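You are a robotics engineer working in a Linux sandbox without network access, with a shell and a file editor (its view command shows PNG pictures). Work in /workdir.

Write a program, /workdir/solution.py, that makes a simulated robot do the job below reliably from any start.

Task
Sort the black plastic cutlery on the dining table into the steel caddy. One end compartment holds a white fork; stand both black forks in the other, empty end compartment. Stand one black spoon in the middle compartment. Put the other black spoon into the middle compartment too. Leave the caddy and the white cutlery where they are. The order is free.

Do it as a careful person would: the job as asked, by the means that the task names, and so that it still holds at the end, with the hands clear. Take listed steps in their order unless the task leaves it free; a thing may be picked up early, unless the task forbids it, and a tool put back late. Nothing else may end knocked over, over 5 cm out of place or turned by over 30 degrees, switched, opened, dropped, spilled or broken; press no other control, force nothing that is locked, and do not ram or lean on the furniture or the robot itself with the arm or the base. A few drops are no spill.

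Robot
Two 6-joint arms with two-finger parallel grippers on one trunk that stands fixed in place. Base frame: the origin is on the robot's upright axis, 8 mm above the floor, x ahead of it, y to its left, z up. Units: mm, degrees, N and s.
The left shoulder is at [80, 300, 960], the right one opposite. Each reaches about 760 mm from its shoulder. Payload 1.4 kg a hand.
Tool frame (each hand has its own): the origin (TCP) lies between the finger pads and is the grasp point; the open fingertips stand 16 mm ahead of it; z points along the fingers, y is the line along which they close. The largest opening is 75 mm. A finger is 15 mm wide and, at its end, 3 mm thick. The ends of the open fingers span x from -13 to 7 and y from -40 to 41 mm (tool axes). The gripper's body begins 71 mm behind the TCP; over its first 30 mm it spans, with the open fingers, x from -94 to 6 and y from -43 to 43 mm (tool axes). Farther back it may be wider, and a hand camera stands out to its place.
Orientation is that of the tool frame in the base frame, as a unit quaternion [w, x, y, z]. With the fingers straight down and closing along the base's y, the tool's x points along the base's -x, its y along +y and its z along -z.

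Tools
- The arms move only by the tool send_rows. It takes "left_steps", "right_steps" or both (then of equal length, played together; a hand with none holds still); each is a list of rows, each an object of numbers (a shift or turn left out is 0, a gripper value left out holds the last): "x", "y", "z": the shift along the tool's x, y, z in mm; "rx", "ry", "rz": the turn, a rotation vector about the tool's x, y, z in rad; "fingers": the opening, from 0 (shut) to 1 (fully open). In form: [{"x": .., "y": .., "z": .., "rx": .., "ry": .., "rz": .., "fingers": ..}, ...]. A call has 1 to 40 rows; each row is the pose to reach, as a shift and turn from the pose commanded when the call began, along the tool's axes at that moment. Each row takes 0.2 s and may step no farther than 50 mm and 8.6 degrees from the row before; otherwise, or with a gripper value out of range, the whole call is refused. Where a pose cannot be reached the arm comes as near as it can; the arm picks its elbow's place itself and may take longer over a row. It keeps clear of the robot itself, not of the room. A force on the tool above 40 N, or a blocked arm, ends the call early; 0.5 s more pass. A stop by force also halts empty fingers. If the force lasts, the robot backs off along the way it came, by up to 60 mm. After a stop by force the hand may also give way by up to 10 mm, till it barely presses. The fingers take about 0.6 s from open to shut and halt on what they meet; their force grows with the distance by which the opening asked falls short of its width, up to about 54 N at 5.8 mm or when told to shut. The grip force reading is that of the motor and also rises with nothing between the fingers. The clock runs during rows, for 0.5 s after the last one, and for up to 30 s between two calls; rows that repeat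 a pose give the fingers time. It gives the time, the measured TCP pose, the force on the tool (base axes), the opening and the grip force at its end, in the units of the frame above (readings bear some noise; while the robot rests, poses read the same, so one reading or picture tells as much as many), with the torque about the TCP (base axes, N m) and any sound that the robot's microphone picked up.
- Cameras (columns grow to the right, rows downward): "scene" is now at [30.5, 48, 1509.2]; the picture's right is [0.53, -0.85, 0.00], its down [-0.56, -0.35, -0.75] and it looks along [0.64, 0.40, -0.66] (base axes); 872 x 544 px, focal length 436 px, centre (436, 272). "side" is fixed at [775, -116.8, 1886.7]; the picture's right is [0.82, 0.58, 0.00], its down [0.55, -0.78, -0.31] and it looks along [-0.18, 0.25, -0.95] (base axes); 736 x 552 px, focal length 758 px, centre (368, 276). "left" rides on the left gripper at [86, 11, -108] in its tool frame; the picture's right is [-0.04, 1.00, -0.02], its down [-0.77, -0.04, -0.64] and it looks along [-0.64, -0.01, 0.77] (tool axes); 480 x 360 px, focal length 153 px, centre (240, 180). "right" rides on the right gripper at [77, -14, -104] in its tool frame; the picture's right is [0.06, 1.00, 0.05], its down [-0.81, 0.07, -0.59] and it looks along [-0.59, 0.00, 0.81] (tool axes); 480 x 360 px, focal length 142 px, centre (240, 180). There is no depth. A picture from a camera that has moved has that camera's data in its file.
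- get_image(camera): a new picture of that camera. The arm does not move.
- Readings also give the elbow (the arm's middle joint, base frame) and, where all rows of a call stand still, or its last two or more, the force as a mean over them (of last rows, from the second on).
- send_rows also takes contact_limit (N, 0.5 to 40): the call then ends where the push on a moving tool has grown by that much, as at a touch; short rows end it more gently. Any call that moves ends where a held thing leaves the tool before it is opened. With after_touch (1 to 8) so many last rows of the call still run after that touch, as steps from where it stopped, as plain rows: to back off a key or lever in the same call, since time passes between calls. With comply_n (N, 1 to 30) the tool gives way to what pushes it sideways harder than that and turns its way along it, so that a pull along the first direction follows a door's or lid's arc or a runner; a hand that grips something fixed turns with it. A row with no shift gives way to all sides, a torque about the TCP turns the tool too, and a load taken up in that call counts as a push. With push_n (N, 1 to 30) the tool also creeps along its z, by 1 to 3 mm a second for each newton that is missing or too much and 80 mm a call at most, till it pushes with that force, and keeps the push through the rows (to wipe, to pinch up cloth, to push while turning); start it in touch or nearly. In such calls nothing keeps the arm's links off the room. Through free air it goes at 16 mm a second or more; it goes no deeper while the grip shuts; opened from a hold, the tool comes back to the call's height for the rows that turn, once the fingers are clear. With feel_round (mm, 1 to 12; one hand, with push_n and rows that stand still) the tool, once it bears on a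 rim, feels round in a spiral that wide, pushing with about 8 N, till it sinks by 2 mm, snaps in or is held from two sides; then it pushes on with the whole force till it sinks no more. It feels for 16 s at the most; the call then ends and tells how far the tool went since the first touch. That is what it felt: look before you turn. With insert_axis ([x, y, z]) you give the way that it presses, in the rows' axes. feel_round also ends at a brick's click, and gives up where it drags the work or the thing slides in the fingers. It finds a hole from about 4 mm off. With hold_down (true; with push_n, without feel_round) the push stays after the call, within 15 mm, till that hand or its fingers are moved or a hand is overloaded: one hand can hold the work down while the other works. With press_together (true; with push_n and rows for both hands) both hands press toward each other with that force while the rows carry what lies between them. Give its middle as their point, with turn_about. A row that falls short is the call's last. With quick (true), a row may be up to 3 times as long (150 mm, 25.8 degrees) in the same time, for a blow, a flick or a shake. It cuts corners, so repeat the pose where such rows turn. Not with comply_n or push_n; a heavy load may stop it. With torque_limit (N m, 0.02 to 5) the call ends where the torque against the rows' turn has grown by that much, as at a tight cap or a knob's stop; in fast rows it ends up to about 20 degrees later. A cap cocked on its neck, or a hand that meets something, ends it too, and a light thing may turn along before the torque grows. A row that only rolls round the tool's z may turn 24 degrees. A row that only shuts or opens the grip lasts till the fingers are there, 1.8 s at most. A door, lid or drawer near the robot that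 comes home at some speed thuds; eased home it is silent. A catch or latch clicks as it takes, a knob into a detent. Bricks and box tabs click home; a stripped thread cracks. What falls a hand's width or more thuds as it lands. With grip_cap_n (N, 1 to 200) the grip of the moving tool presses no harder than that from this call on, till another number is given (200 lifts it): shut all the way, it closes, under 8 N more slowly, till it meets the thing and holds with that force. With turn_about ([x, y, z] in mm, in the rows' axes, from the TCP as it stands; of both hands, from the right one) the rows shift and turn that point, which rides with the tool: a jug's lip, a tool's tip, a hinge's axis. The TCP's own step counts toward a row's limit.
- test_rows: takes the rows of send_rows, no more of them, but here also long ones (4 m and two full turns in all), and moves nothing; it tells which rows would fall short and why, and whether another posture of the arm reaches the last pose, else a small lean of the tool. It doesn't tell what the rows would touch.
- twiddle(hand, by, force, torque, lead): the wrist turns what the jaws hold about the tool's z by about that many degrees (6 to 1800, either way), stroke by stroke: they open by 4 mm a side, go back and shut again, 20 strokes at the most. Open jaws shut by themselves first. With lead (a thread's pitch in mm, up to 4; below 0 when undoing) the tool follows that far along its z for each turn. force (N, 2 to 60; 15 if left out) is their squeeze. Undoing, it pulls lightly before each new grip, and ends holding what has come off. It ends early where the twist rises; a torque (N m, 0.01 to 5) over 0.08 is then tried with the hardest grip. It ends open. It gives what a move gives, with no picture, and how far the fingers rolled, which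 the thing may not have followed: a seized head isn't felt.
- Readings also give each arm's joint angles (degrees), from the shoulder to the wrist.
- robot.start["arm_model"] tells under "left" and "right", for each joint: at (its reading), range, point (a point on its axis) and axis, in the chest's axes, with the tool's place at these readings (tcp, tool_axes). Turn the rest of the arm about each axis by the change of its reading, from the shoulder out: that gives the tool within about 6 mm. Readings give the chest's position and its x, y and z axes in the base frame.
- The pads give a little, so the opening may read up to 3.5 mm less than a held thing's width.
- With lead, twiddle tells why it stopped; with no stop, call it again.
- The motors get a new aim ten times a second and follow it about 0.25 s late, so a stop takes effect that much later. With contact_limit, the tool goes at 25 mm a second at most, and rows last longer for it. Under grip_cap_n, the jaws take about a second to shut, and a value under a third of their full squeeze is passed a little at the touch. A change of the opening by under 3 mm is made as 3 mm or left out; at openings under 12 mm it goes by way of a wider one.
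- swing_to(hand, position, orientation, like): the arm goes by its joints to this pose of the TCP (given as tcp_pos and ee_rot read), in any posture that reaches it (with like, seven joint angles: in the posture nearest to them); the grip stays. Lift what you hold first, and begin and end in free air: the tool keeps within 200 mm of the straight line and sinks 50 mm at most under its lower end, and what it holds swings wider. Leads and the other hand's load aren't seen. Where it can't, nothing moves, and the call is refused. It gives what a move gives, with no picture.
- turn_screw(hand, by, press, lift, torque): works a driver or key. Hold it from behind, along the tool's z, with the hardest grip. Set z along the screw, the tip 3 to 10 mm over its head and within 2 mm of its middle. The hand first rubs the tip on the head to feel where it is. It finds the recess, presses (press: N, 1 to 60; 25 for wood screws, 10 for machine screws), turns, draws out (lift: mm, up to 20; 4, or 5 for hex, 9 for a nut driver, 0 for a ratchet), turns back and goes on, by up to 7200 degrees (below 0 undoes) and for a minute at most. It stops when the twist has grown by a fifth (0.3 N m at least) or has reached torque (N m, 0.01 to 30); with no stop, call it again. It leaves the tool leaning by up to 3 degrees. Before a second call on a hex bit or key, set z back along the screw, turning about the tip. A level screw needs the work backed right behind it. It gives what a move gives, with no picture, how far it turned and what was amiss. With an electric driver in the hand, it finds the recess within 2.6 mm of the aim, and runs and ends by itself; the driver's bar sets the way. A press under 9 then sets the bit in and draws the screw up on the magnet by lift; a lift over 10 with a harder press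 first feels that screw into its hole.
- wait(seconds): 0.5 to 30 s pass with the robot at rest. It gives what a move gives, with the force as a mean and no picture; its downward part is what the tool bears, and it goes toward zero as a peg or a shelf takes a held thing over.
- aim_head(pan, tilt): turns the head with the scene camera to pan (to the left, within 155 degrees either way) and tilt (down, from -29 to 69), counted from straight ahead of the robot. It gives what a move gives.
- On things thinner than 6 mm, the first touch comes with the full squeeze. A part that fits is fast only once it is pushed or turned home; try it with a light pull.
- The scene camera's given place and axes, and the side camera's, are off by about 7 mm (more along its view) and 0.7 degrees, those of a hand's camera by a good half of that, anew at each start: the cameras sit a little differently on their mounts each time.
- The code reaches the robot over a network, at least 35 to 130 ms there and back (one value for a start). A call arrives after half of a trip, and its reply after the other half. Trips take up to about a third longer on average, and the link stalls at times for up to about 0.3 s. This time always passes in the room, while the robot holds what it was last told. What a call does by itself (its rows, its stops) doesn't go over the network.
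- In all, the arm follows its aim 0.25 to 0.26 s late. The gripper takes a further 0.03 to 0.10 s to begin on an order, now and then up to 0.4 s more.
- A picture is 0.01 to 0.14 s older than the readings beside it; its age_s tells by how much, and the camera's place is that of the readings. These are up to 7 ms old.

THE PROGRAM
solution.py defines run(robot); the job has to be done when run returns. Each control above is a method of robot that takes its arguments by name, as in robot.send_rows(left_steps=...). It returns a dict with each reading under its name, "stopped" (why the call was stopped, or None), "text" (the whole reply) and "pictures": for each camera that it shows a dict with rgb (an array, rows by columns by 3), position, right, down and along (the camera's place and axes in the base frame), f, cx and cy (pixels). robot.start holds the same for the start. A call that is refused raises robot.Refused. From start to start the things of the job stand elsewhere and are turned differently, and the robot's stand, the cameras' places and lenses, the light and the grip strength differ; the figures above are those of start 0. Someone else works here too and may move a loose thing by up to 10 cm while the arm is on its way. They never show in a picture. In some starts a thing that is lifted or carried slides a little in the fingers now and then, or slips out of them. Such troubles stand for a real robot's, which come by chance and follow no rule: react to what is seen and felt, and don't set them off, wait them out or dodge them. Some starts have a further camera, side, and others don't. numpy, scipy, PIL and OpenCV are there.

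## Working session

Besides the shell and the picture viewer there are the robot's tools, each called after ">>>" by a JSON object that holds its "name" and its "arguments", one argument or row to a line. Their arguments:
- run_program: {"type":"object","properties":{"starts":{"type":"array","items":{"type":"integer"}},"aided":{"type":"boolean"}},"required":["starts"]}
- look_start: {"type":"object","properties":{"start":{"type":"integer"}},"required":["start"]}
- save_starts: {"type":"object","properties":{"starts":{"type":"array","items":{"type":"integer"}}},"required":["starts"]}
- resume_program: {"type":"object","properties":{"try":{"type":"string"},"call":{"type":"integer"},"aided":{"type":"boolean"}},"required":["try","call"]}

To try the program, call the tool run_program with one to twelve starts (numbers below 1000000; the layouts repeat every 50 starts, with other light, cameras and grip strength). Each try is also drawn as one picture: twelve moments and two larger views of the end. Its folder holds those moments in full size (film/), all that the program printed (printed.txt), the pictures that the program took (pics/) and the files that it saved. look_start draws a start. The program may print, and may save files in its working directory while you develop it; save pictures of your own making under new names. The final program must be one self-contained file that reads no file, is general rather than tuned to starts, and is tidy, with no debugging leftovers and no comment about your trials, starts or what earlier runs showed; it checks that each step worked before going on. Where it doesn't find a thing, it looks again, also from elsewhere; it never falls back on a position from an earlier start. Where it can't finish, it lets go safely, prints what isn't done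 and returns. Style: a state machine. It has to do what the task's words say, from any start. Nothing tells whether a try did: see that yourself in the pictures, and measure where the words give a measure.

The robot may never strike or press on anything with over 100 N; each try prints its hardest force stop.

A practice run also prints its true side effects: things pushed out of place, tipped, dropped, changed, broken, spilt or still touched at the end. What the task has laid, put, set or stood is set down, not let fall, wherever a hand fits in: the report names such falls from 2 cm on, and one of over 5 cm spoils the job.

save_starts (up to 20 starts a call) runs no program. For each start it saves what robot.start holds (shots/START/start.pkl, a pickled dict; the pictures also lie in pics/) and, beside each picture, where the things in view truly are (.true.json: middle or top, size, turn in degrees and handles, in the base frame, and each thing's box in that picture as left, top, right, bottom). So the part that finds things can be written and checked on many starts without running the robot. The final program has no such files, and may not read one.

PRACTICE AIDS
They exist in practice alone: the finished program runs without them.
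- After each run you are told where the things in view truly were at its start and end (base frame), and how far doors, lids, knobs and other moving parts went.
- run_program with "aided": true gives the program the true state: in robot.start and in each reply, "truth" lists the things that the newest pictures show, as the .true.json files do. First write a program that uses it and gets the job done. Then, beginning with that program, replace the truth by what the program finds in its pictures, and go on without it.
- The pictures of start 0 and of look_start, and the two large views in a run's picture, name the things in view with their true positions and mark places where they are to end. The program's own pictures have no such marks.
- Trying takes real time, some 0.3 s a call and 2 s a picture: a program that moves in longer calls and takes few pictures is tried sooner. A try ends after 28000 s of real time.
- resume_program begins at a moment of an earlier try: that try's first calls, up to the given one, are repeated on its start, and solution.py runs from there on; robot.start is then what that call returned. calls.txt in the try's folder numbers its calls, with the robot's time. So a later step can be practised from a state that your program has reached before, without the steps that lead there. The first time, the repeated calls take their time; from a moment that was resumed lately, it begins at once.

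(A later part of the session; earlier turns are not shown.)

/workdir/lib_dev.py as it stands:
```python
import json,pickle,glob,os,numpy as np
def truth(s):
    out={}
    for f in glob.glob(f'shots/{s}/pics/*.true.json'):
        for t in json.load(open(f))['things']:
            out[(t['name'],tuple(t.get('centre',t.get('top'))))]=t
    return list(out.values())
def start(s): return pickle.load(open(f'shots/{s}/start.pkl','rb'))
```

View /workdir/tmp/m0.png

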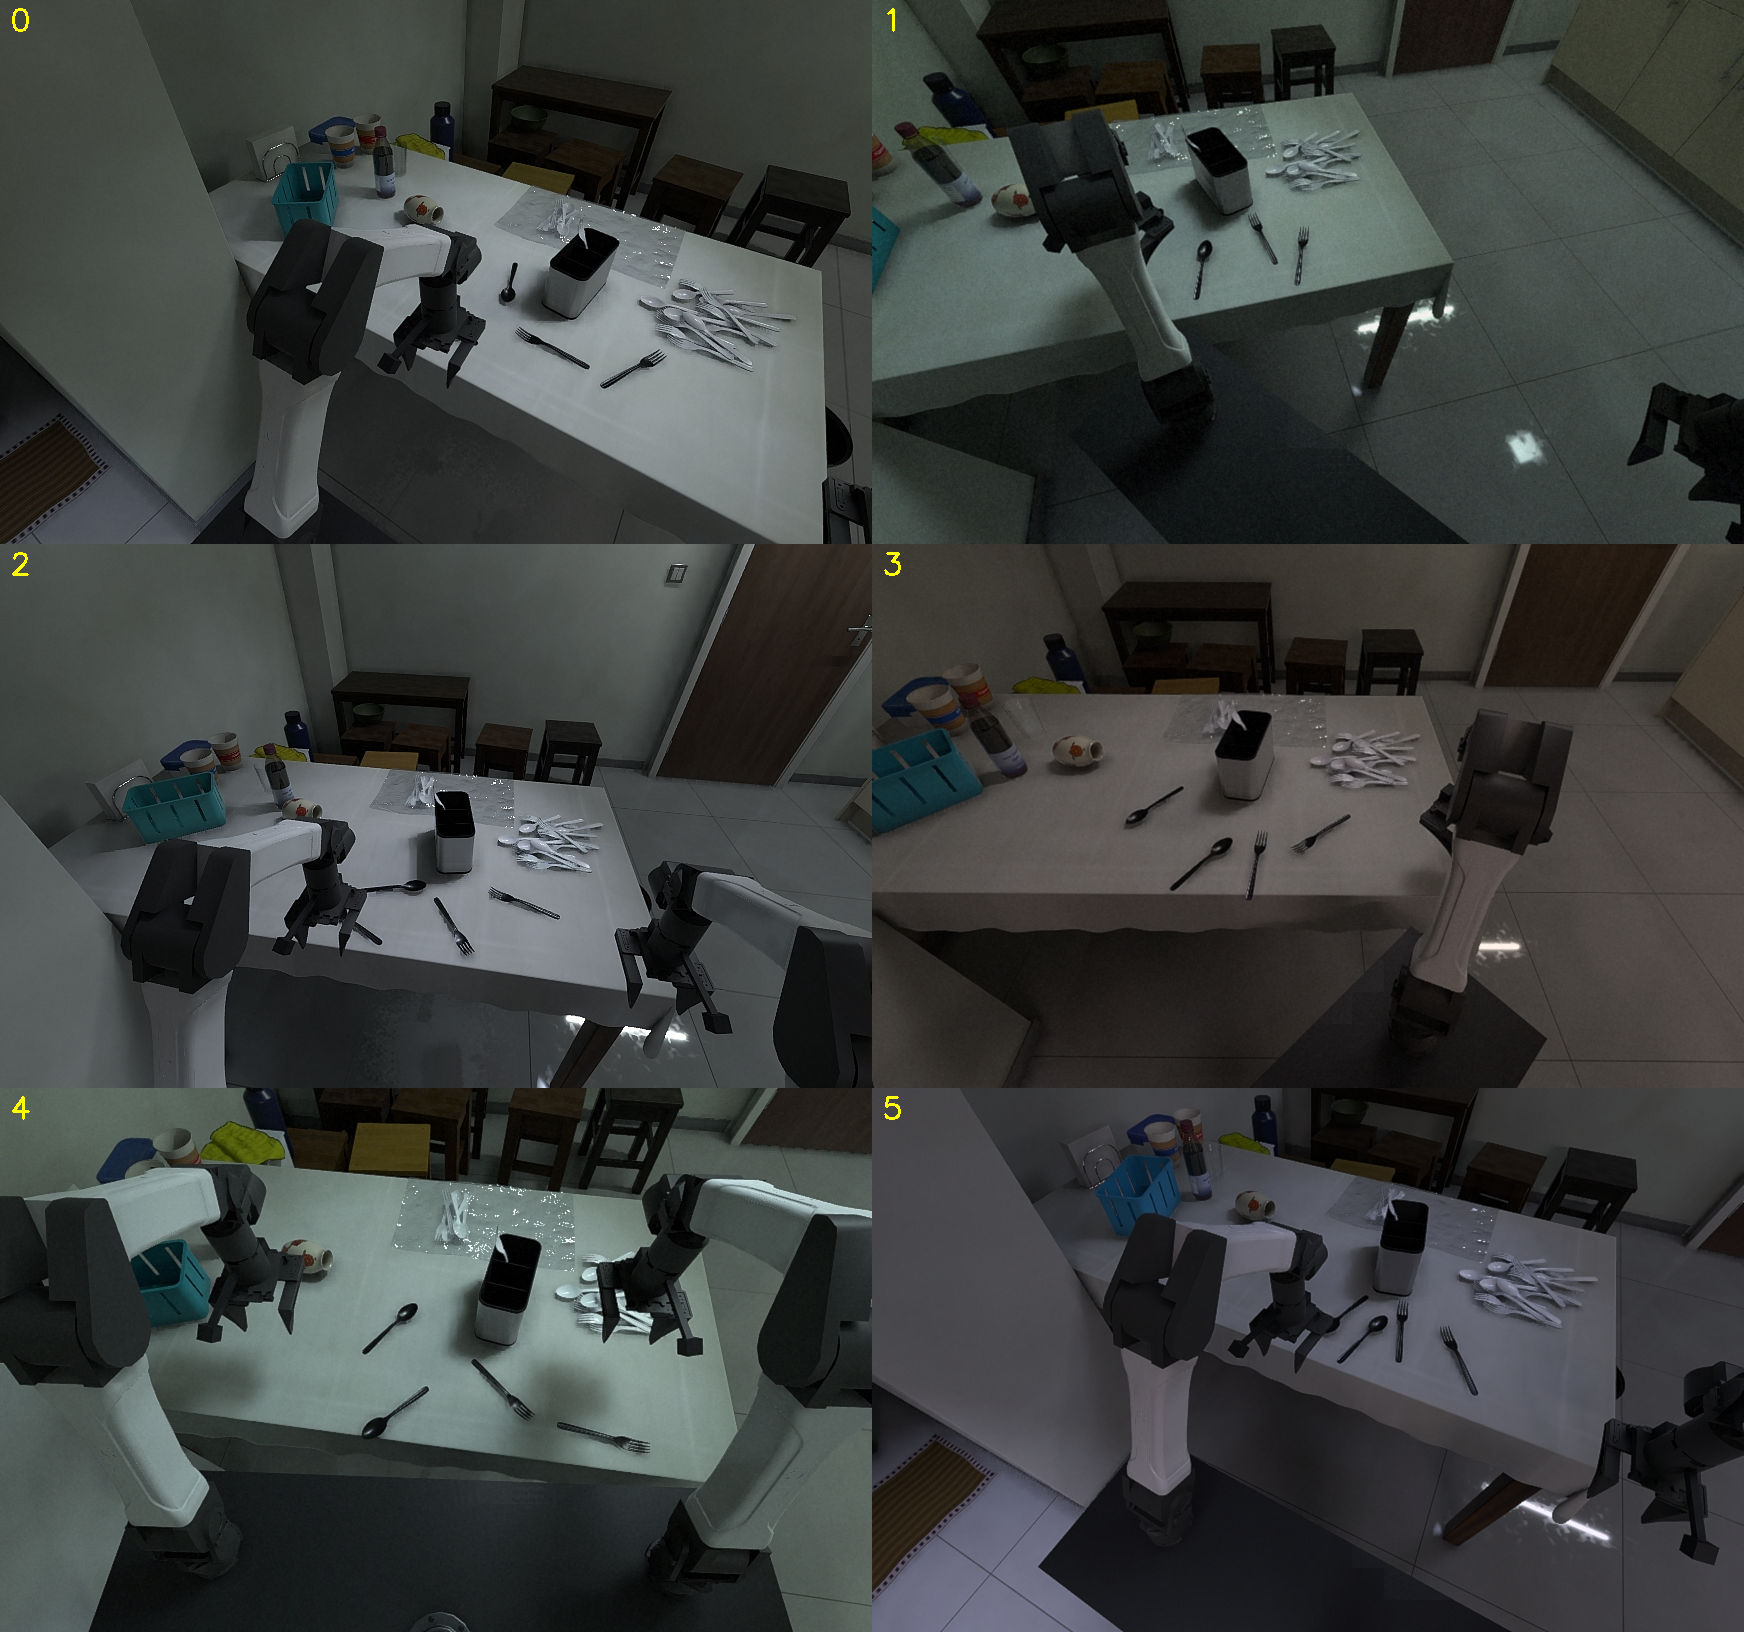

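View /workdir/tmp/m2.png

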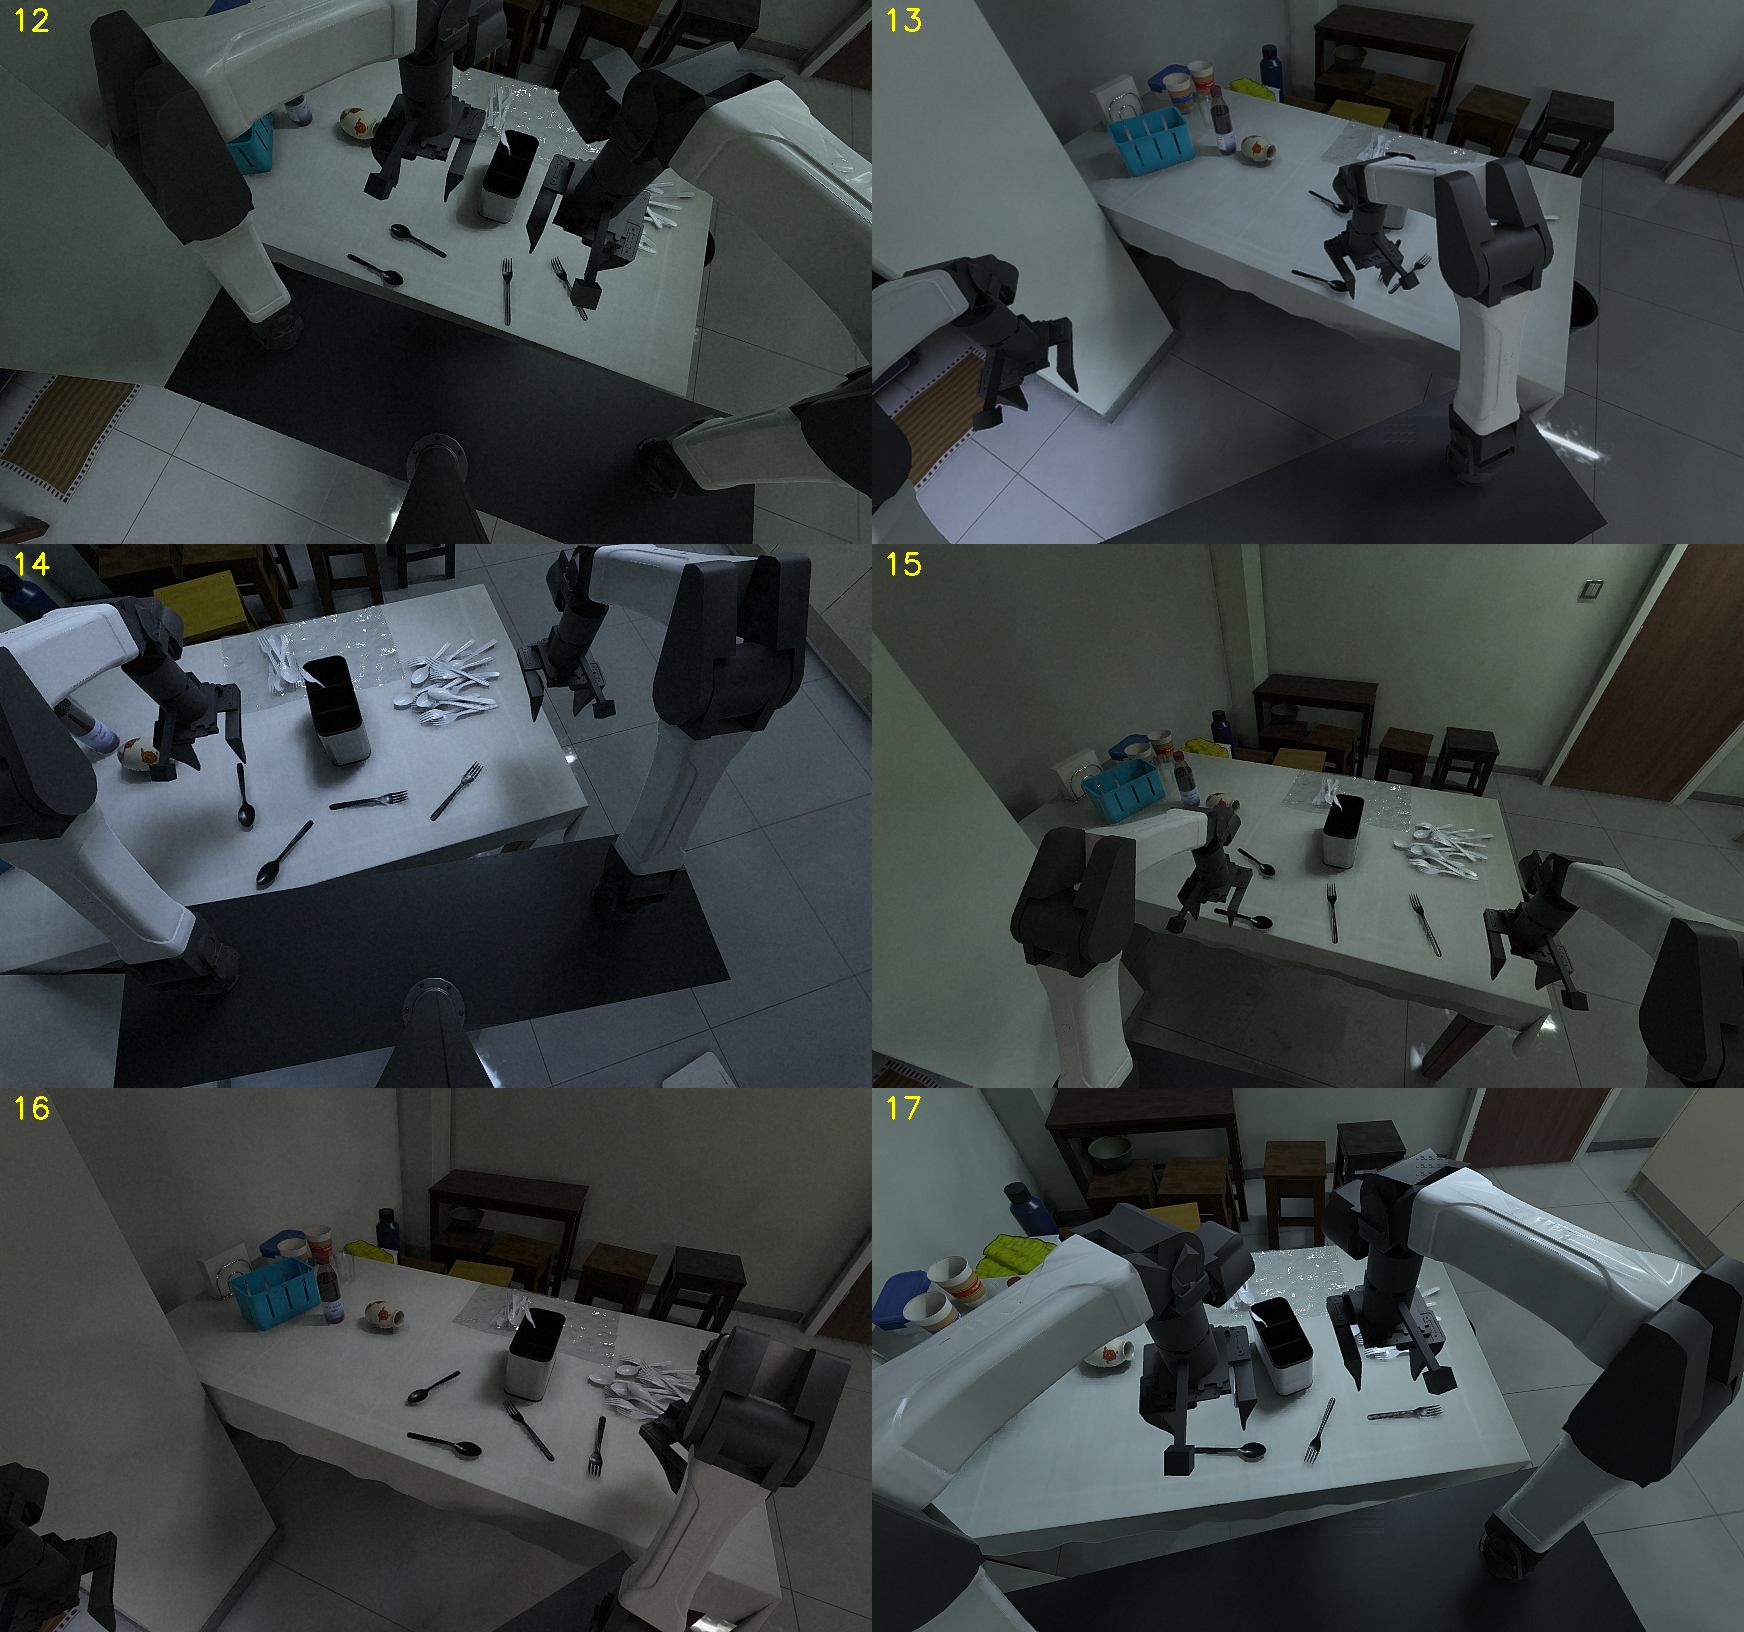

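```bash
cd /workdir; python3 -c "
from lib_dev import *
import cv2
ims=[]
for s in [4,7,12,14,17,22]:
    d=start(s)
    ims.append(cv2.resize(d['pictures']['side']['rgb'][:,:,::-1],(640,480)))
    print(d['pictures']['side']['position'],d['pictures']['side']['rgb'].shape,[ (d['pictures'][h]['f'],d['pictures'][h]['rgb'].shape) for h in ('left','right')])
cv2.imwrite('tmp/side.png',np.vstack([np.hstack(ims[i:i+3]) for i in (0,3)]))
"
```

```text
[ 465.8   23.6 1798.4] (552, 736, 3) [(153.1, (360, 480, 3)), (171.1, (360, 480, 3))]
[ 441.3 -129.6 1807. ] (552, 736, 3) [(154.2, (360, 480, 3)), (155.1, (360, 480, 3))]
[ 591.   251.4 2013.4] (552, 736, 3) [(172.6, (360, 480, 3)), (146.3, (360, 480, 3))]
[ 152.   -84.8 1806.2] (552, 736, 3) [(163.0, (360, 480, 3)), (164.8, (360, 480, 3))]
[ 479.   -85.4 1725.1] (552, 736, 3) [(163.4, (360, 480, 3)), (149.2, (360, 480, 3))]
[ 162.9  160.  2069.7] (552, 736, 3) [(169.7, (360, 480, 3)), (174.0, (360, 480, 3))]
```

View /workdir/tmp/side.png

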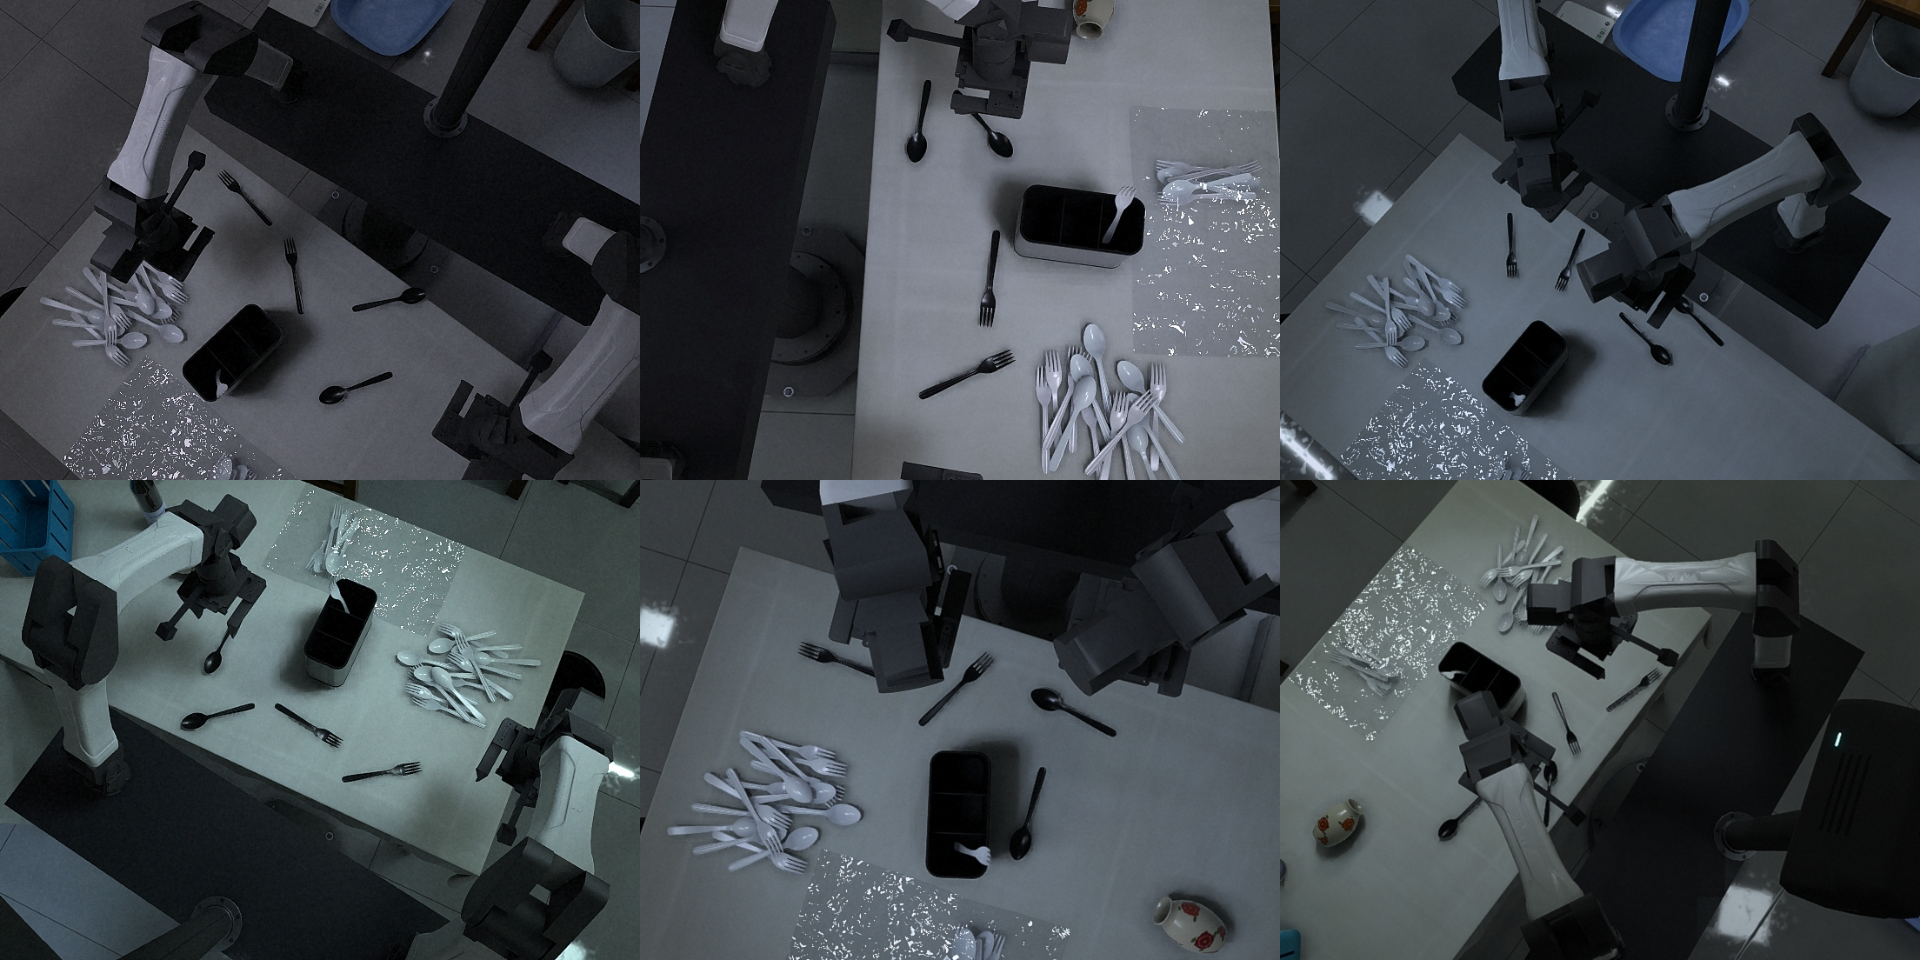

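```bash
cd /workdir; cat > solution.py <<'E'
import numpy as np, pickle, time, os
def run(robot):
    print(os.getcwd(), [a for a in dir(robot) if not a.startswith('_')])
    log=[]
    def rec(n,r):
        print('---',n, list(r['pictures']) if 'pictures' in r else None, time.time()-t0); print(r['text']); log.append((n,{k:v for k,v in r.items()})); return r
    t0=time.time()
    r=rec('test',robot.test_rows(right_steps=[{'z':-40},{'z':-80},{'x':-600}]))
    print(r.keys())
    r=rec('up',robot.send_rows(right_steps=[{'z':-40},{'z':-80},{'z':-100,'fingers':0}]))
    print(r.keys())
    r=rec('img',robot.get_image(camera='right'))
    print(r.keys())
    r=rec('swing',robot.swing_to(hand='right',position=[450,-150,1000],orientation=[0,0,1,0]))
    r=rec('wait',robot.wait(seconds=0.5))
    for pan,tilt in [(90,35),(150,35),(-150,35),(-80,35)]:
        r=robot.aim_head(pan=pan,tilt=tilt)
        if pan==90: rec('aim',r)
        r=robot.get_image(camera='scene')
    print(r['text'])
E
```

```text
(no output)
```

>>> {"name": "run_program", "arguments": {
  "starts": [4],
  "aided": true
}}

```text
start 4: the program crashed; ended at 2 s after 4 calls; force stops 0; side effects: none; picture: runs/003_start4/film.png
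truly, at the start (base frame, mm): plastic fork middle [274.0, -280.0, 745.0], turned -105.0 degrees; left caddy compartment top [493.0, -99.0, 749.0], turned -15.0 degrees; plastic fork middle [362.0, -103.0, 745.0], turned -139.0 degrees; plastic spoon middle [488.0, 116.0, 745.0], turned -41.0 degrees; middle caddy compartment top [548.0, -114.0, 749.0], turned -15.0 degrees; plastic spoon middle [308.0, 89.0, 745.0], turned 133.0 degrees; plastic fork middle [502.0, -367.0, 745.0], turned 86.0 degrees; plastic fork middle [521.0, -344.0, 743.0], turned 89.0 degrees; plastic fork middle [536.0, -341.0, 751.0], turned 61.0 degrees; plastic spoon middle [541.0, -375.0, 751.0], turned 62.0 degrees; plastic fork middle [549.0, -339.0, 745.0], turned 83.0 degrees; plastic spoon middle [579.0, -346.0, 750.0], turned 107.0 degrees; plastic spoon middle [596.0, -303.0, 745.0], turned 96.0 degrees; plastic fork middle [575.0, -403.0, 745.0], turned 94.0 degrees; cutlery caddy middle [548.0, -114.0, 800.0], turned -15.0 degrees; plastic fork middle [599.0, -409.0, 748.0], turned 71.0 degrees
truly, at the end (base frame, mm): plastic fork middle [274.0, -280.0, 745.0], turned -105.0 degrees; left caddy compartment top [493.0, -99.0, 749.0], turned -15.0 degrees; plastic fork middle [362.0, -103.0, 745.0], turned -139.0 degrees; plastic spoon middle [488.0, 116.0, 745.0], turned -41.0 degrees; middle caddy compartment top [548.0, -114.0, 749.0], turned -15.0 degrees; plastic spoon middle [308.0, 89.0, 745.0], turned 133.0 degrees; plastic fork middle [502.0, -367.0, 745.0], turned 86.0 degrees; plastic fork middle [521.0, -344.0, 743.0], turned 89.0 degrees; plastic fork middle [536.0, -341.0, 751.0], turned 61.0 degrees; small flowered vase middle [646.0, 308.0, 773.0], turned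 -16.0 degrees; plastic spoon middle [541.0, -375.0, 751.0], turned 62.0 degrees; plastic fork middle [549.0, -339.0, 745.0], turned 83.0 degrees; plastic spoon middle [579.0, -346.0, 750.0], turned 107.0 degrees; plastic spoon middle [596.0, -303.0, 745.0], turned 96.0 degrees; cutlery caddy middle [548.0, -114.0, 800.0], turned -15.0 degrees; plastic fork middle [575.0, -403.0, 745.0], turned 94.0 degrees
/workdir/runs/003_start4 ['Refused', 'start']
--- test [] 0.19345378875732422
right hand would fall short: row 3 (row 3: joint 4 at its end (1 is at the shoulder); short by 525.0 mm and 0.0 degrees; no clear posture reaches the last pose from here)
dict_keys(['stopped', 'text', 'right hand would fall short', 'truth', 'pictures'])
--- up [] 1.171649694442749
time_s: 1.8
left_tcp_pos: [396.8, 301.4, 884.9]
left_ee_rot: [0.0, 0.003, 1.0, 0.004]
left_ft_force: [-0.4, -0.1, 1.0]
left_ft_torque: [0.01, 0.02, -0.03]
left_width: 74.9
left_grip_force: 0.0
left_joint angles: [0.0, 26.7, 0.0, 93.3, 60.0, 90.4, -0.3]
left_elbow: [198.9, 299.8, 1195.9]
right_tcp_pos: [395.7, -297.7, 980.4]
right_ee_rot: [-0.006, -0.005, 1.0, 0.004]
right_ft_force: [-1.9, 0.1, -1.6]
right_ft_torque: [0.01, 0.0, -0.05]
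right_width: 0.0
right_grip_force: 39.7
right_joint angles: [0.2, 24.9, 0.0, 74.1, 81.7, 89.5, -0.4]
right_elbow: [191.1, -300.0, 1199.0]
right joints allow a turn about the tool's z of: [120.0, -120.0]
chest position: [0.1, -0.0, 959.9]
chest axes: [[1.0, 0.0, 0.0], [0.0, 1.0, 0.0], [0.0, 0.0, 1.0]]
head pan, tilt: [1.8, 61.6]
dict_keys(['stopped', 'text', 'time_s', 'left_tcp_pos', 'left_ee_rot', 'left_ft_force', 'left_ft_torque', 'left_width', 'left_grip_force', 'left_joint angles', 'left_elbow', 'right_tcp_pos', 'right_ee_rot', 'right_ft_force', 'right_ft_torque', 'right_width', 'right_grip_force', 'right_joint angles', 'right_elbow', "right joints allow a turn about the tool's z of", 'chest position', 'chest axes', 'head pan, tilt', 'truth', 'pictures'])
--- img ['right'] 1.5074868202209473
taken
dict_keys(['stopped', 'text', 'taken', 'truth', 'pictures'])
Traceback (most recent call last):
  File "solution.py", line 14, in run
    r=rec('swing',robot.swing_to(hand='right',position=[450,-150,1000],orientation=[0,0,1,0]))
                  ~~~~~~~~~~~~~~^^^^^^^^^^^^^^^^^^^^^^^^^^^^^^^^^^^^^^^^^^^^^^^^^^^^^^^^^^^^^
Refused: it found no way there; nothing moved
```

```bash
cd /workdir; python3 -c "
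from lib_dev import *
np.set_printoptions(precision=2,suppress=True,linewidth=200)
for s in [0,1,3,12,17,19,21,28]:
    d=start(s)
    for h in ('left','right'):
        m=d['arm_model'][h]; P=np.array(m['point']);A=np.array(m['axis']);q=np.array(m['at']);T=np.array(m['tcp']);R=np.array(m['tool_axes'])
        from scipy.spatial.transform import Rotation as Ro
        Rr=Ro.from_quat(d[h+'_ee_rot'],scalar_first=True).as_matrix()
        sg=-1 if h=='left' else 1
        yaw=np.radians(sg*q[0]); u=np.array([np.cos(yaw),np.sin(yaw),0])
        e=lambda v:(np.linalg.norm(v),np.degrees(np.arctan2(v@u,v[2])))
        l1,a1=e(P[3]-P[1]); l2,a2=e(P[4]-P[3])
        # wrist
        t=np.linalg.lstsq(np.c_[A[5],-A[6]],P[6]-P[5],rcond=None)[0]; W=P[5]+t[0]*A[5]
        l3,a3=e(W-P[4])
        print(s,h,q,np.array([l1,a1-q[1],l2,a2-q[1]-q[3],l3,a3%360-q[1]-q[3]-q[4]]),Rr.T@(T-W),np.abs(R-Rr).max().round(3),np.abs(R.T-Rr).max().round(3),d['chest position'])
"
```

```text
0 left [-0.23 26.65  0.   93.37 59.98 90.22 -0.29] [264.04  -0.01 252.28 -13.77  74.     0.  ] [ 44.   -0.1 166.3] 0.001 0.001 [-0.0, 0.1, 959.9]
0 right [-0.18 26.81  0.   93.31 59.56 89.57 -0.22] [263.99   0.01 252.2  -13.77  74.02   0.01] [ 44.1   -0.06 166.22] 0.012 0.001 [-0.0, 0.1, 959.9]
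1 left [-61.98  24.65   0.    97.08  58.24  90.62 -61.82] [264.01   0.03 252.22 -13.76  74.02   0.05] [ 44.2   -0.02 166.24] 0.017 0.001 [0.0, -0.1, 960.0]
1 right [-0.21 26.78  0.   93.47 60.01 89.69 -0.23] [263.99  -0.01 252.28 -13.76  74.03   0.01] [ 43.66  -0.14 166.34] 0.01 0.002 [0.0, -0.1, 960.0]
3 left [-0.04 26.79  0.   93.26 59.88 90.33 -0.31] [264.04  -0.   252.24 -13.75  73.95  -0.05] [ 44.19  -0.14 166.26] 0.003 0.001 [-0.2, -0.0, 959.8]
3 right [-62.    24.65   0.    97.23  58.07  90.53 -61.84] [263.99   0.02 252.19 -13.77  74.03  -0.02] [ 43.93   0.15 166.33] 0.016 0.001 [-0.2, -0.0, 959.8]
12 left [28.56 11.8   0.   85.34 82.89 90.33 28.62] [263.98  -0.   252.19 -13.77  73.98  -0.04] [ 43.98  -0.16 166.33] 0.004 0.001 [0.0, -0.1, 960.0]
12 right [41.99 12.89  0.   84.16 83.61 90.44 41.65] [264.06   0.   252.24 -13.74  73.95  -0.  ] [ 43.97   0.13 166.35] 0.007 0.001 [0.0, -0.1, 960.0]
17 left [44.13 17.66  0.   76.14 85.88 89.51 43.99] [264.05   0.   252.23 -13.75  74.02  -0.02] [ 44.     0.06 166.28] 0.004 0.001 [-0.0, -0.1, 960.0]
17 right [24.8   5.04  0.   91.6  82.88 89.66 24.73] [264.02   0.01 252.24 -13.77  74.04  -0.05] [ 44.12   0.19 166.31] 0.011 0.001 [-0.0, -0.1, 960.0]
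19 left [26.85  8.47  0.   88.65 82.91 90.08 26.71] [263.98  -0.   252.23 -13.77  73.98  -0.01] [ 44.    -0.09 166.32] 0.001 0.001 [0.0, -0.1, 960.0]
19 right [30.36 14.69  0.   80.99 84.15 90.25 30.13] [264.04   0.01 252.23 -13.75  74.02  -0.01] [ 44.2   -0.12 166.22] 0.011 0.001 [0.0, -0.1, 960.0]
21 left [28.2  11.87  0.   80.32 87.54 89.56 28.28] [264.05  -0.   252.18 -13.76  74.09  -0.06] [ 44.01  -0.14 166.32] 0.001 0.001 [-0.1, 0.1, 960.0]
21 right [39.25  7.5   0.   85.21 86.71 90.16 39.24] [263.96   0.   252.22 -13.77  74.01   0.03] [ 43.97  -0.3  166.26] 0.02 0.002 [-0.1, 0.1, 960.0]
28 left [ 0.26  4.74  0.   87.8  87.27 90.35 -0.2 ] [264.    -0.   252.23 -13.77  74.03  -0.03] [ 44.15  -0.36 166.3 ] 0.007 0.002 [-0.1, -0.2, 959.9]
28 right [26.17  8.18  0.   84.1  88.18 89.67 26.07] [263.99   0.   252.27 -13.76  73.99   0.02] [ 43.87  -0.11 166.26] 0.02 0.0 [-0.1, -0.2, 959.9]
```

```bash
cd /workdir; mkdir -p src; cat > src/kin.py <<'E'
import numpy as np
import cv2
from scipy.spatial.transform import Rotation
from scipy import ndimage, optimize

UP = np.array([0.0, 0.0, 1.0])


def unit(v):
    v = np.asarray(v, float)
    return v / np.linalg.norm(v, axis=-1, keepdims=True)


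def turn(axis, degrees):
    """Rotation matrix about an axis, given as a vector or as 'x', 'y' or 'z'."""
    if isinstance(axis, str):
        c, s = np.cos(np.radians(degrees)), np.sin(np.radians(degrees))
        return np.array({"x": [[1, 0, 0], [0, c, -s], [0, s, c]],
                         "y": [[c, 0, s], [0, 1, 0], [-s, 0, c]],
                         "z": [[c, -s, 0], [s, c, 0], [0, 0, 1]]}[axis])
    return from_rotvec(unit(axis) * np.radians(degrees))


def from_rotvec(v):
    return cv2.Rodrigues(np.asarray(v, float))[0]


def to_rotvec(m):
    return Rotation.from_matrix(m).as_rotvec()


def wrap(degrees):
    return (degrees + 180.0) % 360.0 - 180.0


class Kinematics:
    """One arm: yaw, three parallel pitch joints, a side bend and a roll (degrees)."""
    OFFSET, UPPER, FORE, FORE_SKEW, WRIST = 20.0, 264.0, 252.2, -13.77, 74.0
    TOOL = np.array([44.0, 0.0, 166.3])

    def __init__(self, model, chest):
        self.sign = np.sign(model["axis"][0][2])
        self.root = np.array([*model["point"][0][:2], model["point"][1][2]]) + chest
        ends = np.array([self.joints(side) for side in np.array(model["range"]).T])
        self.low, self.high = ends.min(0), ends.max(0)

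    def joints(self, reading):
        q, s = reading, self.sign
        return np.array([s * q[0], q[1], q[3], q[4], s * (q[5] - 90.0), s * q[6]])

    def chain(self, q):
        """Shoulder, elbow, the two wrist joints and the TCP, and the tool's axes."""
        yaw = turn("z", q[0])
        pitch = np.radians([90.0, q[1], q[1] + q[2] + self.FORE_SKEW, q[1] + q[2] + q[3]])
        links = np.array([self.OFFSET, self.UPPER, self.FORE, self.WRIST])
        flat = np.c_[links * np.sin(pitch), np.zeros(4), links * np.cos(pitch)]
        points = self.root + np.cumsum(flat, 0) @ yaw.T
        axes = yaw @ turn("y", q[1] + q[2] + q[3]) @ turn("x", q[4]) @ turn("z", q[5])
        return np.vstack([points, points[3] + axes @ self.TOOL]), axes

    def forward(self, q):
        points, axes = self.chain(q)
        return points[4], axes

    def inverse(self, pos, axes):
        """Joint angles for a tool pose (limits not applied), or None when out of reach."""
        wrist = pos - axes @ self.TOOL - self.root
        yaw = np.degrees(np.arctan2(wrist[1], wrist[0]))
        local = turn("z", -yaw) @ axes
        bend = np.degrees(np.arcsin(np.clip(-local[1, 2], -1, 1)))
        pitch = (np.degrees(np.arctan2(local[0, 2], local[2, 2])) + 30.0) % 360.0 - 30.0
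        roll = np.degrees(np.arctan2(local[1, 0], local[1, 1]))
        out = np.hypot(wrist[0], wrist[1]) - self.OFFSET - self.WRIST * np.sin(np.radians(pitch))
        up = wrist[2] - self.WRIST * np.cos(np.radians(pitch))
        cos_elbow = (out ** 2 + up ** 2 - self.UPPER ** 2 - self.FORE ** 2) / (2 * self.UPPER * self.FORE)
        if abs(cos_elbow) > 1:
            return None
        elbow = np.arccos(cos_elbow)
        shoulder = np.degrees(np.arctan2(out, up)
                              - np.arctan2(self.FORE * np.sin(elbow), self.UPPER + self.FORE * cos_elbow))
        elbow = np.degrees(elbow) - self.FORE_SKEW
        return np.array([yaw, shoulder, elbow, pitch - shoulder - elbow, bend, roll])
E
cat > src/exp_base.py <<'E'

import pickle, time
class X:
    def __init__(s,robot):
        s.r=robot; s.last=robot.start; s.log=[]
        s.k={h:Kinematics(robot.start['arm_model'][h],np.array(robot.start['chest position'])) for h in ('left','right')}
        s.cmd={h:s.meas(h) for h in s.k}
    def meas(s,h): return np.array(s.last[h+'_tcp_pos']),Rotation.from_quat(s.last[h+'_ee_rot'],scalar_first=True).as_matrix()
    def q(s,h): return s.k[h].joints(s.last[h+'_joint angles'])
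    def rows(s,h,poses,fingers=None,**kw):
        p0,R0=s.cmd[h]; rows=[]
        for p,R in poses:
            d=R0.T@(p-p0); w=to_rotvec(R0.T@R)
            rows.append(dict(zip(('x','y','z','rx','ry','rz'),map(float,np.r_[d,w]))))
            if fingers is not None: rows[-1]['fingers']=fingers
        r=s.r.send_rows(**{h+'_steps':rows},**kw); s.last=r; s.cmd[h]=poses[-1]
        p,R=s.meas(h)
        print(h,'t',r['time_s'],'cmd',poses[-1][0].round(1),'err',(p-poses[-1][0]).round(1),np.degrees(to_rotvec(R@poses[-1][1].T)).round(1),'q',s.q(h),'F',r[h+'_ft_force'],r[h+'_ft_torque'],'w',r[h+'_width'],r[h+'_grip_force'],r['stopped'],[k for k in r if 'short' in k or 'sound' in k])
        return r
    def line(s,h,p,R,step=40,**kw):
        p=np.array(p,float); p0,R0=s.cmd[h]; w=to_rotvec(R0.T@R)
        n=max(1,int(np.ceil(max(np.linalg.norm(p-p0)/step,np.degrees(np.linalg.norm(w))/7))))
        return s.rows(h,[(p0+(p-p0)*i/n,R0@from_rotvec(w*i/n)) for i in range(1,n+1)],**kw)
    def jmove(s,h,q,**kw):
        k=s.k[h]; q=np.array(q,float); q0=k.inverse(*s.cmd[h])
        for n in range(2,200):
            P=[k.forward(q0+(q-q0)*i/n) for i in range(n+1)]
            if all(np.linalg.norm(a[0]-b[0])<45 and np.linalg.norm(to_rotvec(a[1].T@b[1]))<0.135 for a,b in zip(P,P[1:])): break
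        P=P[1:]
        while P: r=s.rows(h,P[:40],**kw); P=P[40:]
        return r
    def pic(s,cam,tag=''):
        r=s.r.get_image(camera=cam)
        s.log.append(dict(cam=cam,tag=tag,pic=r['pictures'][cam],truth=r.get('truth'),read={k:v for k,v in s.last.items() if k not in('pictures','truth')},cmd=dict(s.cmd)))
        return r['pictures'][cam]
    def save(s): pickle.dump(s.log,open('log.pkl','wb'))
np.set_printoptions(precision=1,suppress=True,linewidth=200)
E
cat > src/e1.py <<'E'
def run(robot):
    x=X(robot)
    for h in ('left','right'):
        q=x.q(h); x.jmove(h,[0,-10,80,80,0,0]); x.jmove(h,[0,-60,140,80,0,0])
    x.pic('scene')
    # gripper profile close to the head
    x.jmove('right',[25,0,60,30,-65,90]); robot.aim_head(pan=0,tilt=30); x.pic('scene'); x.pic('right')
    x.jmove('right',[25,0,60,30,-65,90],fingers=0);  x.pic('scene'); x.pic('right')
    x.jmove('right',[25,0,60,30,-65,30],fingers=0.3);  x.pic('scene'); x.pic('right')
    x.jmove('right',[25,0,60,30,-65,-30],fingers=0.3);  x.pic('scene')
    x.jmove('right',[25,0,60,30,-65,-60],fingers=0.3);  x.pic('scene')
    x.jmove('right',[0,-60,140,80,0,0])
    for pan,tilt in [(80,35),(150,35),(-150,35),(-80,35)]:
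        r=robot.aim_head(pan=pan,tilt=tilt)
        x.pic('scene')
    print(r['text'])
    x.save()
E
cat src/kin.py src/exp_base.py src/e1.py > solution.py
python3 -c "
from lib_dev import *
import sys; sys.path.insert(0,'src')
from kin import *
np.set_printoptions(precision=1,suppress=True,linewidth=200)
for s in range(30):
    d=start(s); T=truth(s)
    m=[t for t in T if 'middle' in t['name'] or t['name']=='cutlery caddy'][0]; c=np.array(m.get('top',m.get('centre')))
    l=[t for t in T if 'left caddy' in t['name']][0]
    print(s,c,m['yaw'],'dist',[round(np.hypot(c[0]-60,c[1]-y)) for y in (300,-300)],'table',l['top'][2]-10,'scale',l['size'][1]/78)
for h in ('left','right'):
    k=Kinematics(d['arm_model'][h],np.array(d['chest position'])); q=k.joints(d['arm_model'][h]['at']); print(q,k.forward(q),d[h+'_tcp_pos'],k.inverse(*k.forward(q)),k.low,k.high)
print(k.chain([0,-60,140,80,0,0])[0],k.chain([25,0,60,30,-65,90]))
"
```

```text
0 [819. 170. 804.] -9.0 dist [770, 893] table 794.0 scale 1.0
1 [512. 688. 810.] 70.0 dist [596, 1086] table 800.0 scale 1.0384615384615385
2 [793. 103. 821.] 13.0 dist [759, 836] table 811.0 scale 1.0769230769230769
3 [ 713. -495.  829.] -52.0 dist [1029, 681] table 819.0 scale 1.064102564102564
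4 [ 548. -114.  749.] -15.0 dist [640, 522] table 739.0 scale 1.0
5 [829. 207. 831.] 14.0 dist [775, 921] table 821.0 scale 1.1153846153846154
6 [563. -32. 738.] -10.0 dist [603, 570] table 728.0 scale 1.0128205128205128
7 [598. 126. 757.] 0.0 dist [565, 686] table 747.0 scale 1.0
8 [ 626. -118.  802.] -7.0 dist [704, 595] table 737.0 scale 1.0769230769230769
9 [587. -29. 746.] -10.0 dist [621, 593] table 736.0 scale 1.0128205128205128
10 [585.  98. 733.] 6.0 dist [563, 659] table 723.0 scale 1.0512820512820513
11 [568. -19. 755.] 5.0 dist [600, 581] table 745.0 scale 0.9487179487179487
12 [532.  33. 715.] -3.0 dist [542, 578] table 705.0 scale 0.9102564102564102
13 [ 681. -523.  794.] -34.0 dist [1031, 660] table 784.0 scale 0.9743589743589743
14 [535. 103. 734.] 7.0 dist [514, 623] table 724.0 scale 1.0128205128205128
15 [777.  67. 789.] -3.0 dist [754, 805] table 779.0 scale 1.0512820512820513
16 [ 609. -601.  806.] -51.0 dist [1055, 626] table 796.0 scale 1.0897435897435896
17 [538. -73. 715.] 10.0 dist [606, 529] table 705.0 scale 0.9615384615384616
18 [784. 246. 796.] 0.0 dist [726, 907] table 786.0 scale 0.9871794871794872
19 [593.   4. 715.] 12.0 dist [610, 614] table 705.0 scale 0.9358974358974359
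20 [805. 130. 815.] -14.0 dist [764, 860] table 805.0 scale 1.0897435897435896
21 [597.  48. 735.] 7.0 dist [593, 640] table 725.0 scale 0.9230769230769231
22 [536.  -5. 701.] 0.0 dist [565, 560] table 691.0 scale 0.9102564102564102
23 [607.  19. 750.] 5.0 dist [615, 633] table 740.0 scale 1.064102564102564
24 [540. 654. 817.] 56.0 dist [596, 1068] table 807.0 scale 1.0384615384615385
25 [583. -56. 715.] 13.0 dist [633, 577] table 705.0 scale 1.0
26 [ 777. -212.  807.] -22.0 dist [881, 722] table 797.0 scale 1.0512820512820513
27 [601. -78. 711.] -3.0 dist [660, 585] table 701.0 scale 0.9358974358974359
28 [567. -87. 732.] -24.0 dist [638, 550] table 722.0 scale 0.9871794871794872
29 [824. 157. 793.] 7.0 dist [777, 890] table 783.0 scale 1.0512820512820513
[-0.3 26.5 93.2 59.7  0.4  0.3] (array([398.6, 297.4, 885.7]), array([[-1.,  0.,  0.],
       [ 0.,  1., -0.],
       [-0., -0., -1.]])) [398.7, 297.4, 886.0] [-0.3 26.5 93.2 59.7  0.4  0.3] [-173.  -88.    2.  -88.  -88. -118.] [148. 118. 175.  88.  88. 118.]
[-0.1 26.8 93.3 59.8 -0.4 -0.3] (array([ 397.5, -299.5,  883.9]), array([[-1., -0.,  0.],
       [-0.,  1.,  0.],
       [-0.,  0., -1.]])) [397.3, -299.4, 884.2] [-0.1 26.8 93.3 59.8 -0.4 -0.3] [-148.  -88.    2.  -88.  -88. -118.] [173. 118. 175.  88.  88. 118.]
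[[  80.  -300.   959.7]
 [-148.6 -300.  1091.7]
 [  82.2 -300.  1193.4]
 [ 107.5 -300.  1123.8]
 [ 123.  -300.   952.5]] (array([[  78.1, -291.5,  959.7],
       [  78.1, -291.5, 1223.7],
       [ 243.2, -214.6, 1398.2],
       [ 310.2, -183.3, 1398.2],
       [ 266.2,  -17. , 1398.2]]), array([[-1., -0.,  0.],
       [-0., -0.,  1.],
       [-0.,  1.,  0.]]))
```

>>> {"name": "run_program", "arguments": {
  "starts": [4],
  "aided": true
}}

```text
start 4: the program ran to its end; ended at 37 s after 28 calls; force stops 0; side effects: none; picture: runs/004_start4/film.png
truly, at the start (base frame, mm): plastic fork middle [274.0, -280.0, 745.0], turned -105.0 degrees; left caddy compartment top [493.0, -99.0, 749.0], turned -15.0 degrees; plastic fork middle [362.0, -103.0, 745.0], turned -139.0 degrees; plastic spoon middle [488.0, 116.0, 745.0], turned -41.0 degrees; middle caddy compartment top [548.0, -114.0, 749.0], turned -15.0 degrees; plastic spoon middle [308.0, 89.0, 745.0], turned 133.0 degrees; plastic fork middle [502.0, -367.0, 745.0], turned 86.0 degrees; plastic fork middle [521.0, -344.0, 743.0], turned 89.0 degrees; plastic fork middle [536.0, -341.0, 751.0], turned 61.0 degrees; plastic spoon middle [541.0, -375.0, 751.0], turned 62.0 degrees; plastic fork middle [549.0, -339.0, 745.0], turned 83.0 degrees; plastic spoon middle [579.0, -346.0, 750.0], turned 107.0 degrees; plastic spoon middle [596.0, -303.0, 745.0], turned 96.0 degrees; plastic fork middle [575.0, -403.0, 745.0], turned 94.0 degrees; cutlery caddy middle [548.0, -114.0, 800.0], turned -15.0 degrees; plastic fork middle [599.0, -409.0, 748.0], turned 71.0 degrees
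truly, at the end (base frame, mm): plastic fork middle [274.0, -280.0, 745.0], turned -105.0 degrees; left caddy compartment top [493.0, -99.0, 749.0], turned -15.0 degrees; plastic fork middle [362.0, -103.0, 745.0], turned -139.0 degrees; plastic spoon middle [488.0, 116.0, 745.0], turned -41.0 degrees; middle caddy compartment top [548.0, -114.0, 749.0], turned -15.0 degrees; plastic spoon middle [308.0, 89.0, 745.0], turned 133.0 degrees; plastic fork middle [502.0, -367.0, 745.0], turned 86.0 degrees
left t 1.8 cmd [ 325.9  300.  1130. ] err [ 2.   1.2 -3.8] [0.  0.1 0. ] q [  0.3 -10.   81.1  79.    0.1   0.2] F [-2.1, -1.5, -5.3] [0.04, -0.05, 0.08] w 74.9 0.1 None []
left t 3.8 cmd [123.1 300.  952.7] err [23.5  0.8 35.8] [-0.  -2.3  0.1] q [  0.6 -53.1 131.3  79.6   0.2   0.5] F [1.3, 0.0, 1.2] [0.02, -0.04, 0.03] w 74.9 0.1 None []
right t 5.7 cmd [ 325.9 -300.  1130. ] err [ 1.9  0.2 -1.4] [0.1 0.2 0.3] q [ 0.  -9.6 80.  79.8 -0.2 -0.2] F [1.3, 1.9, 1.6] [-0.04, -0.03, -0.06] w 74.9 0.0 None []
right t 7.7 cmd [ 123.1 -300.   952.7] err [22.9 -0.9 35.2] [-0.2 -2.4 -0.2] q [ -0.3 -53.3 131.4  79.6   0.1  -0.2] F [1.9, 2.0, 2.1] [-0.05, -0.04, -0.06] w 74.9 0.0 None []
right t 11.8 cmd [ 266.3  -17.  1398.4] err [10.3 -1.4 37.2] [ 0.2 -1.7 -0.4] q [ 23.9  14.9  27.7  47.1 -65.7  88.6] F [-3.7, -1.9, -7.0] [0.03, -0.05, -0.01] w 74.9 0.0 None []
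right t 15.0 cmd [ 266.3  -17.  1398.4] err [ 9.7 -1.2 38.6] [ 0.3 -1.8 -0.3] q [ 23.9  15.2  27.   47.1 -65.8  88.9] F [-2.3, -1.0, -3.3] [0.0, -0.05, -0.03] w 0.0 39.2 None []
right t 17.4 cmd [ 288.3  -17.  1360.3] err [14.   0.2 35.3] [-0.2 -0.8  0.1] q [ 24.   16.3  26.   48.2 -66.   28.8] F [-2.1, -0.8, -5.3] [0.01, -0.02, -0.08] w 22.0 0.1 None []
right t 19.8 cmd [ 332.3  -17.  1360.3] err [12.1 -0.1 36.5] [-0.1 -0.5 -0.1] q [ 24.1  15.6  27.   47.7 -65.8 -30.8] F [1.5, -0.5, 2.0] [-0.03, 0.1, 0.02] w 22.0 0.1 None []
right t 21.3 cmd [ 348.5  -17.  1376.4] err [10.4 -0.2 38.2] [-0.1 -0.9 -0.1] q [ 24.1  16.   25.8  48.4 -65.9 -61.1] F [-2.5, -3.2, -5.0] [0.05, 0.02, -0.02] w 22.0 0.0 None []
right t 26.2 cmd [ 123.1 -300.   952.7] err [24.   1.3 36.2] [ 0.5 -2.1  1. ] q [ -0.2 -52.9 131.1  79.6  -0.9  -1. ] F [1.2, 0.3, 4.0] [0.0, 0.02, 0.08] w 22.0 0.1 None []
time_s: 36.9
left_tcp_pos: [146.6, 300.8, 988.5]
left_ee_rot: [0.193, -0.001, 0.981, 0.0]
left_ft_force: [0.3, -0.6, 1.4]
left_ft_torque: [0.0, -0.03, 0.03]
left_width: 74.9
left_grip_force: 0.0
left_joint angles: [-0.6, -53.1, 0.0, 131.3, 79.6, 89.8, -0.4]
left_elbow: [-131.0, 297.9, 1119.1]
right_tcp_pos: [146.6, -298.9, 988.4]
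right_ee_rot: [0.193, -0.007, 0.981, 0.005]
right_ft_force: [-0.4, 0.2, 1.7]
right_ft_torque: [0.05, -0.06, 0.07]
right_width: 22.0
right_grip_force: 0.0
right_joint angles: [-0.3, -53.0, 0.0, 131.2, 79.6, 89.2, -0.9]
right_elbow: [-131.0, -299.3, 1118.9]
chest position: [0.1, -0.0, 959.9]
chest axes: [[1.0, 0.0, 0.0], [0.0, 1.0, 0.0], [0.0, 0.0, 1.0]]
head pan, tilt: [-80.0, 35.0]
```

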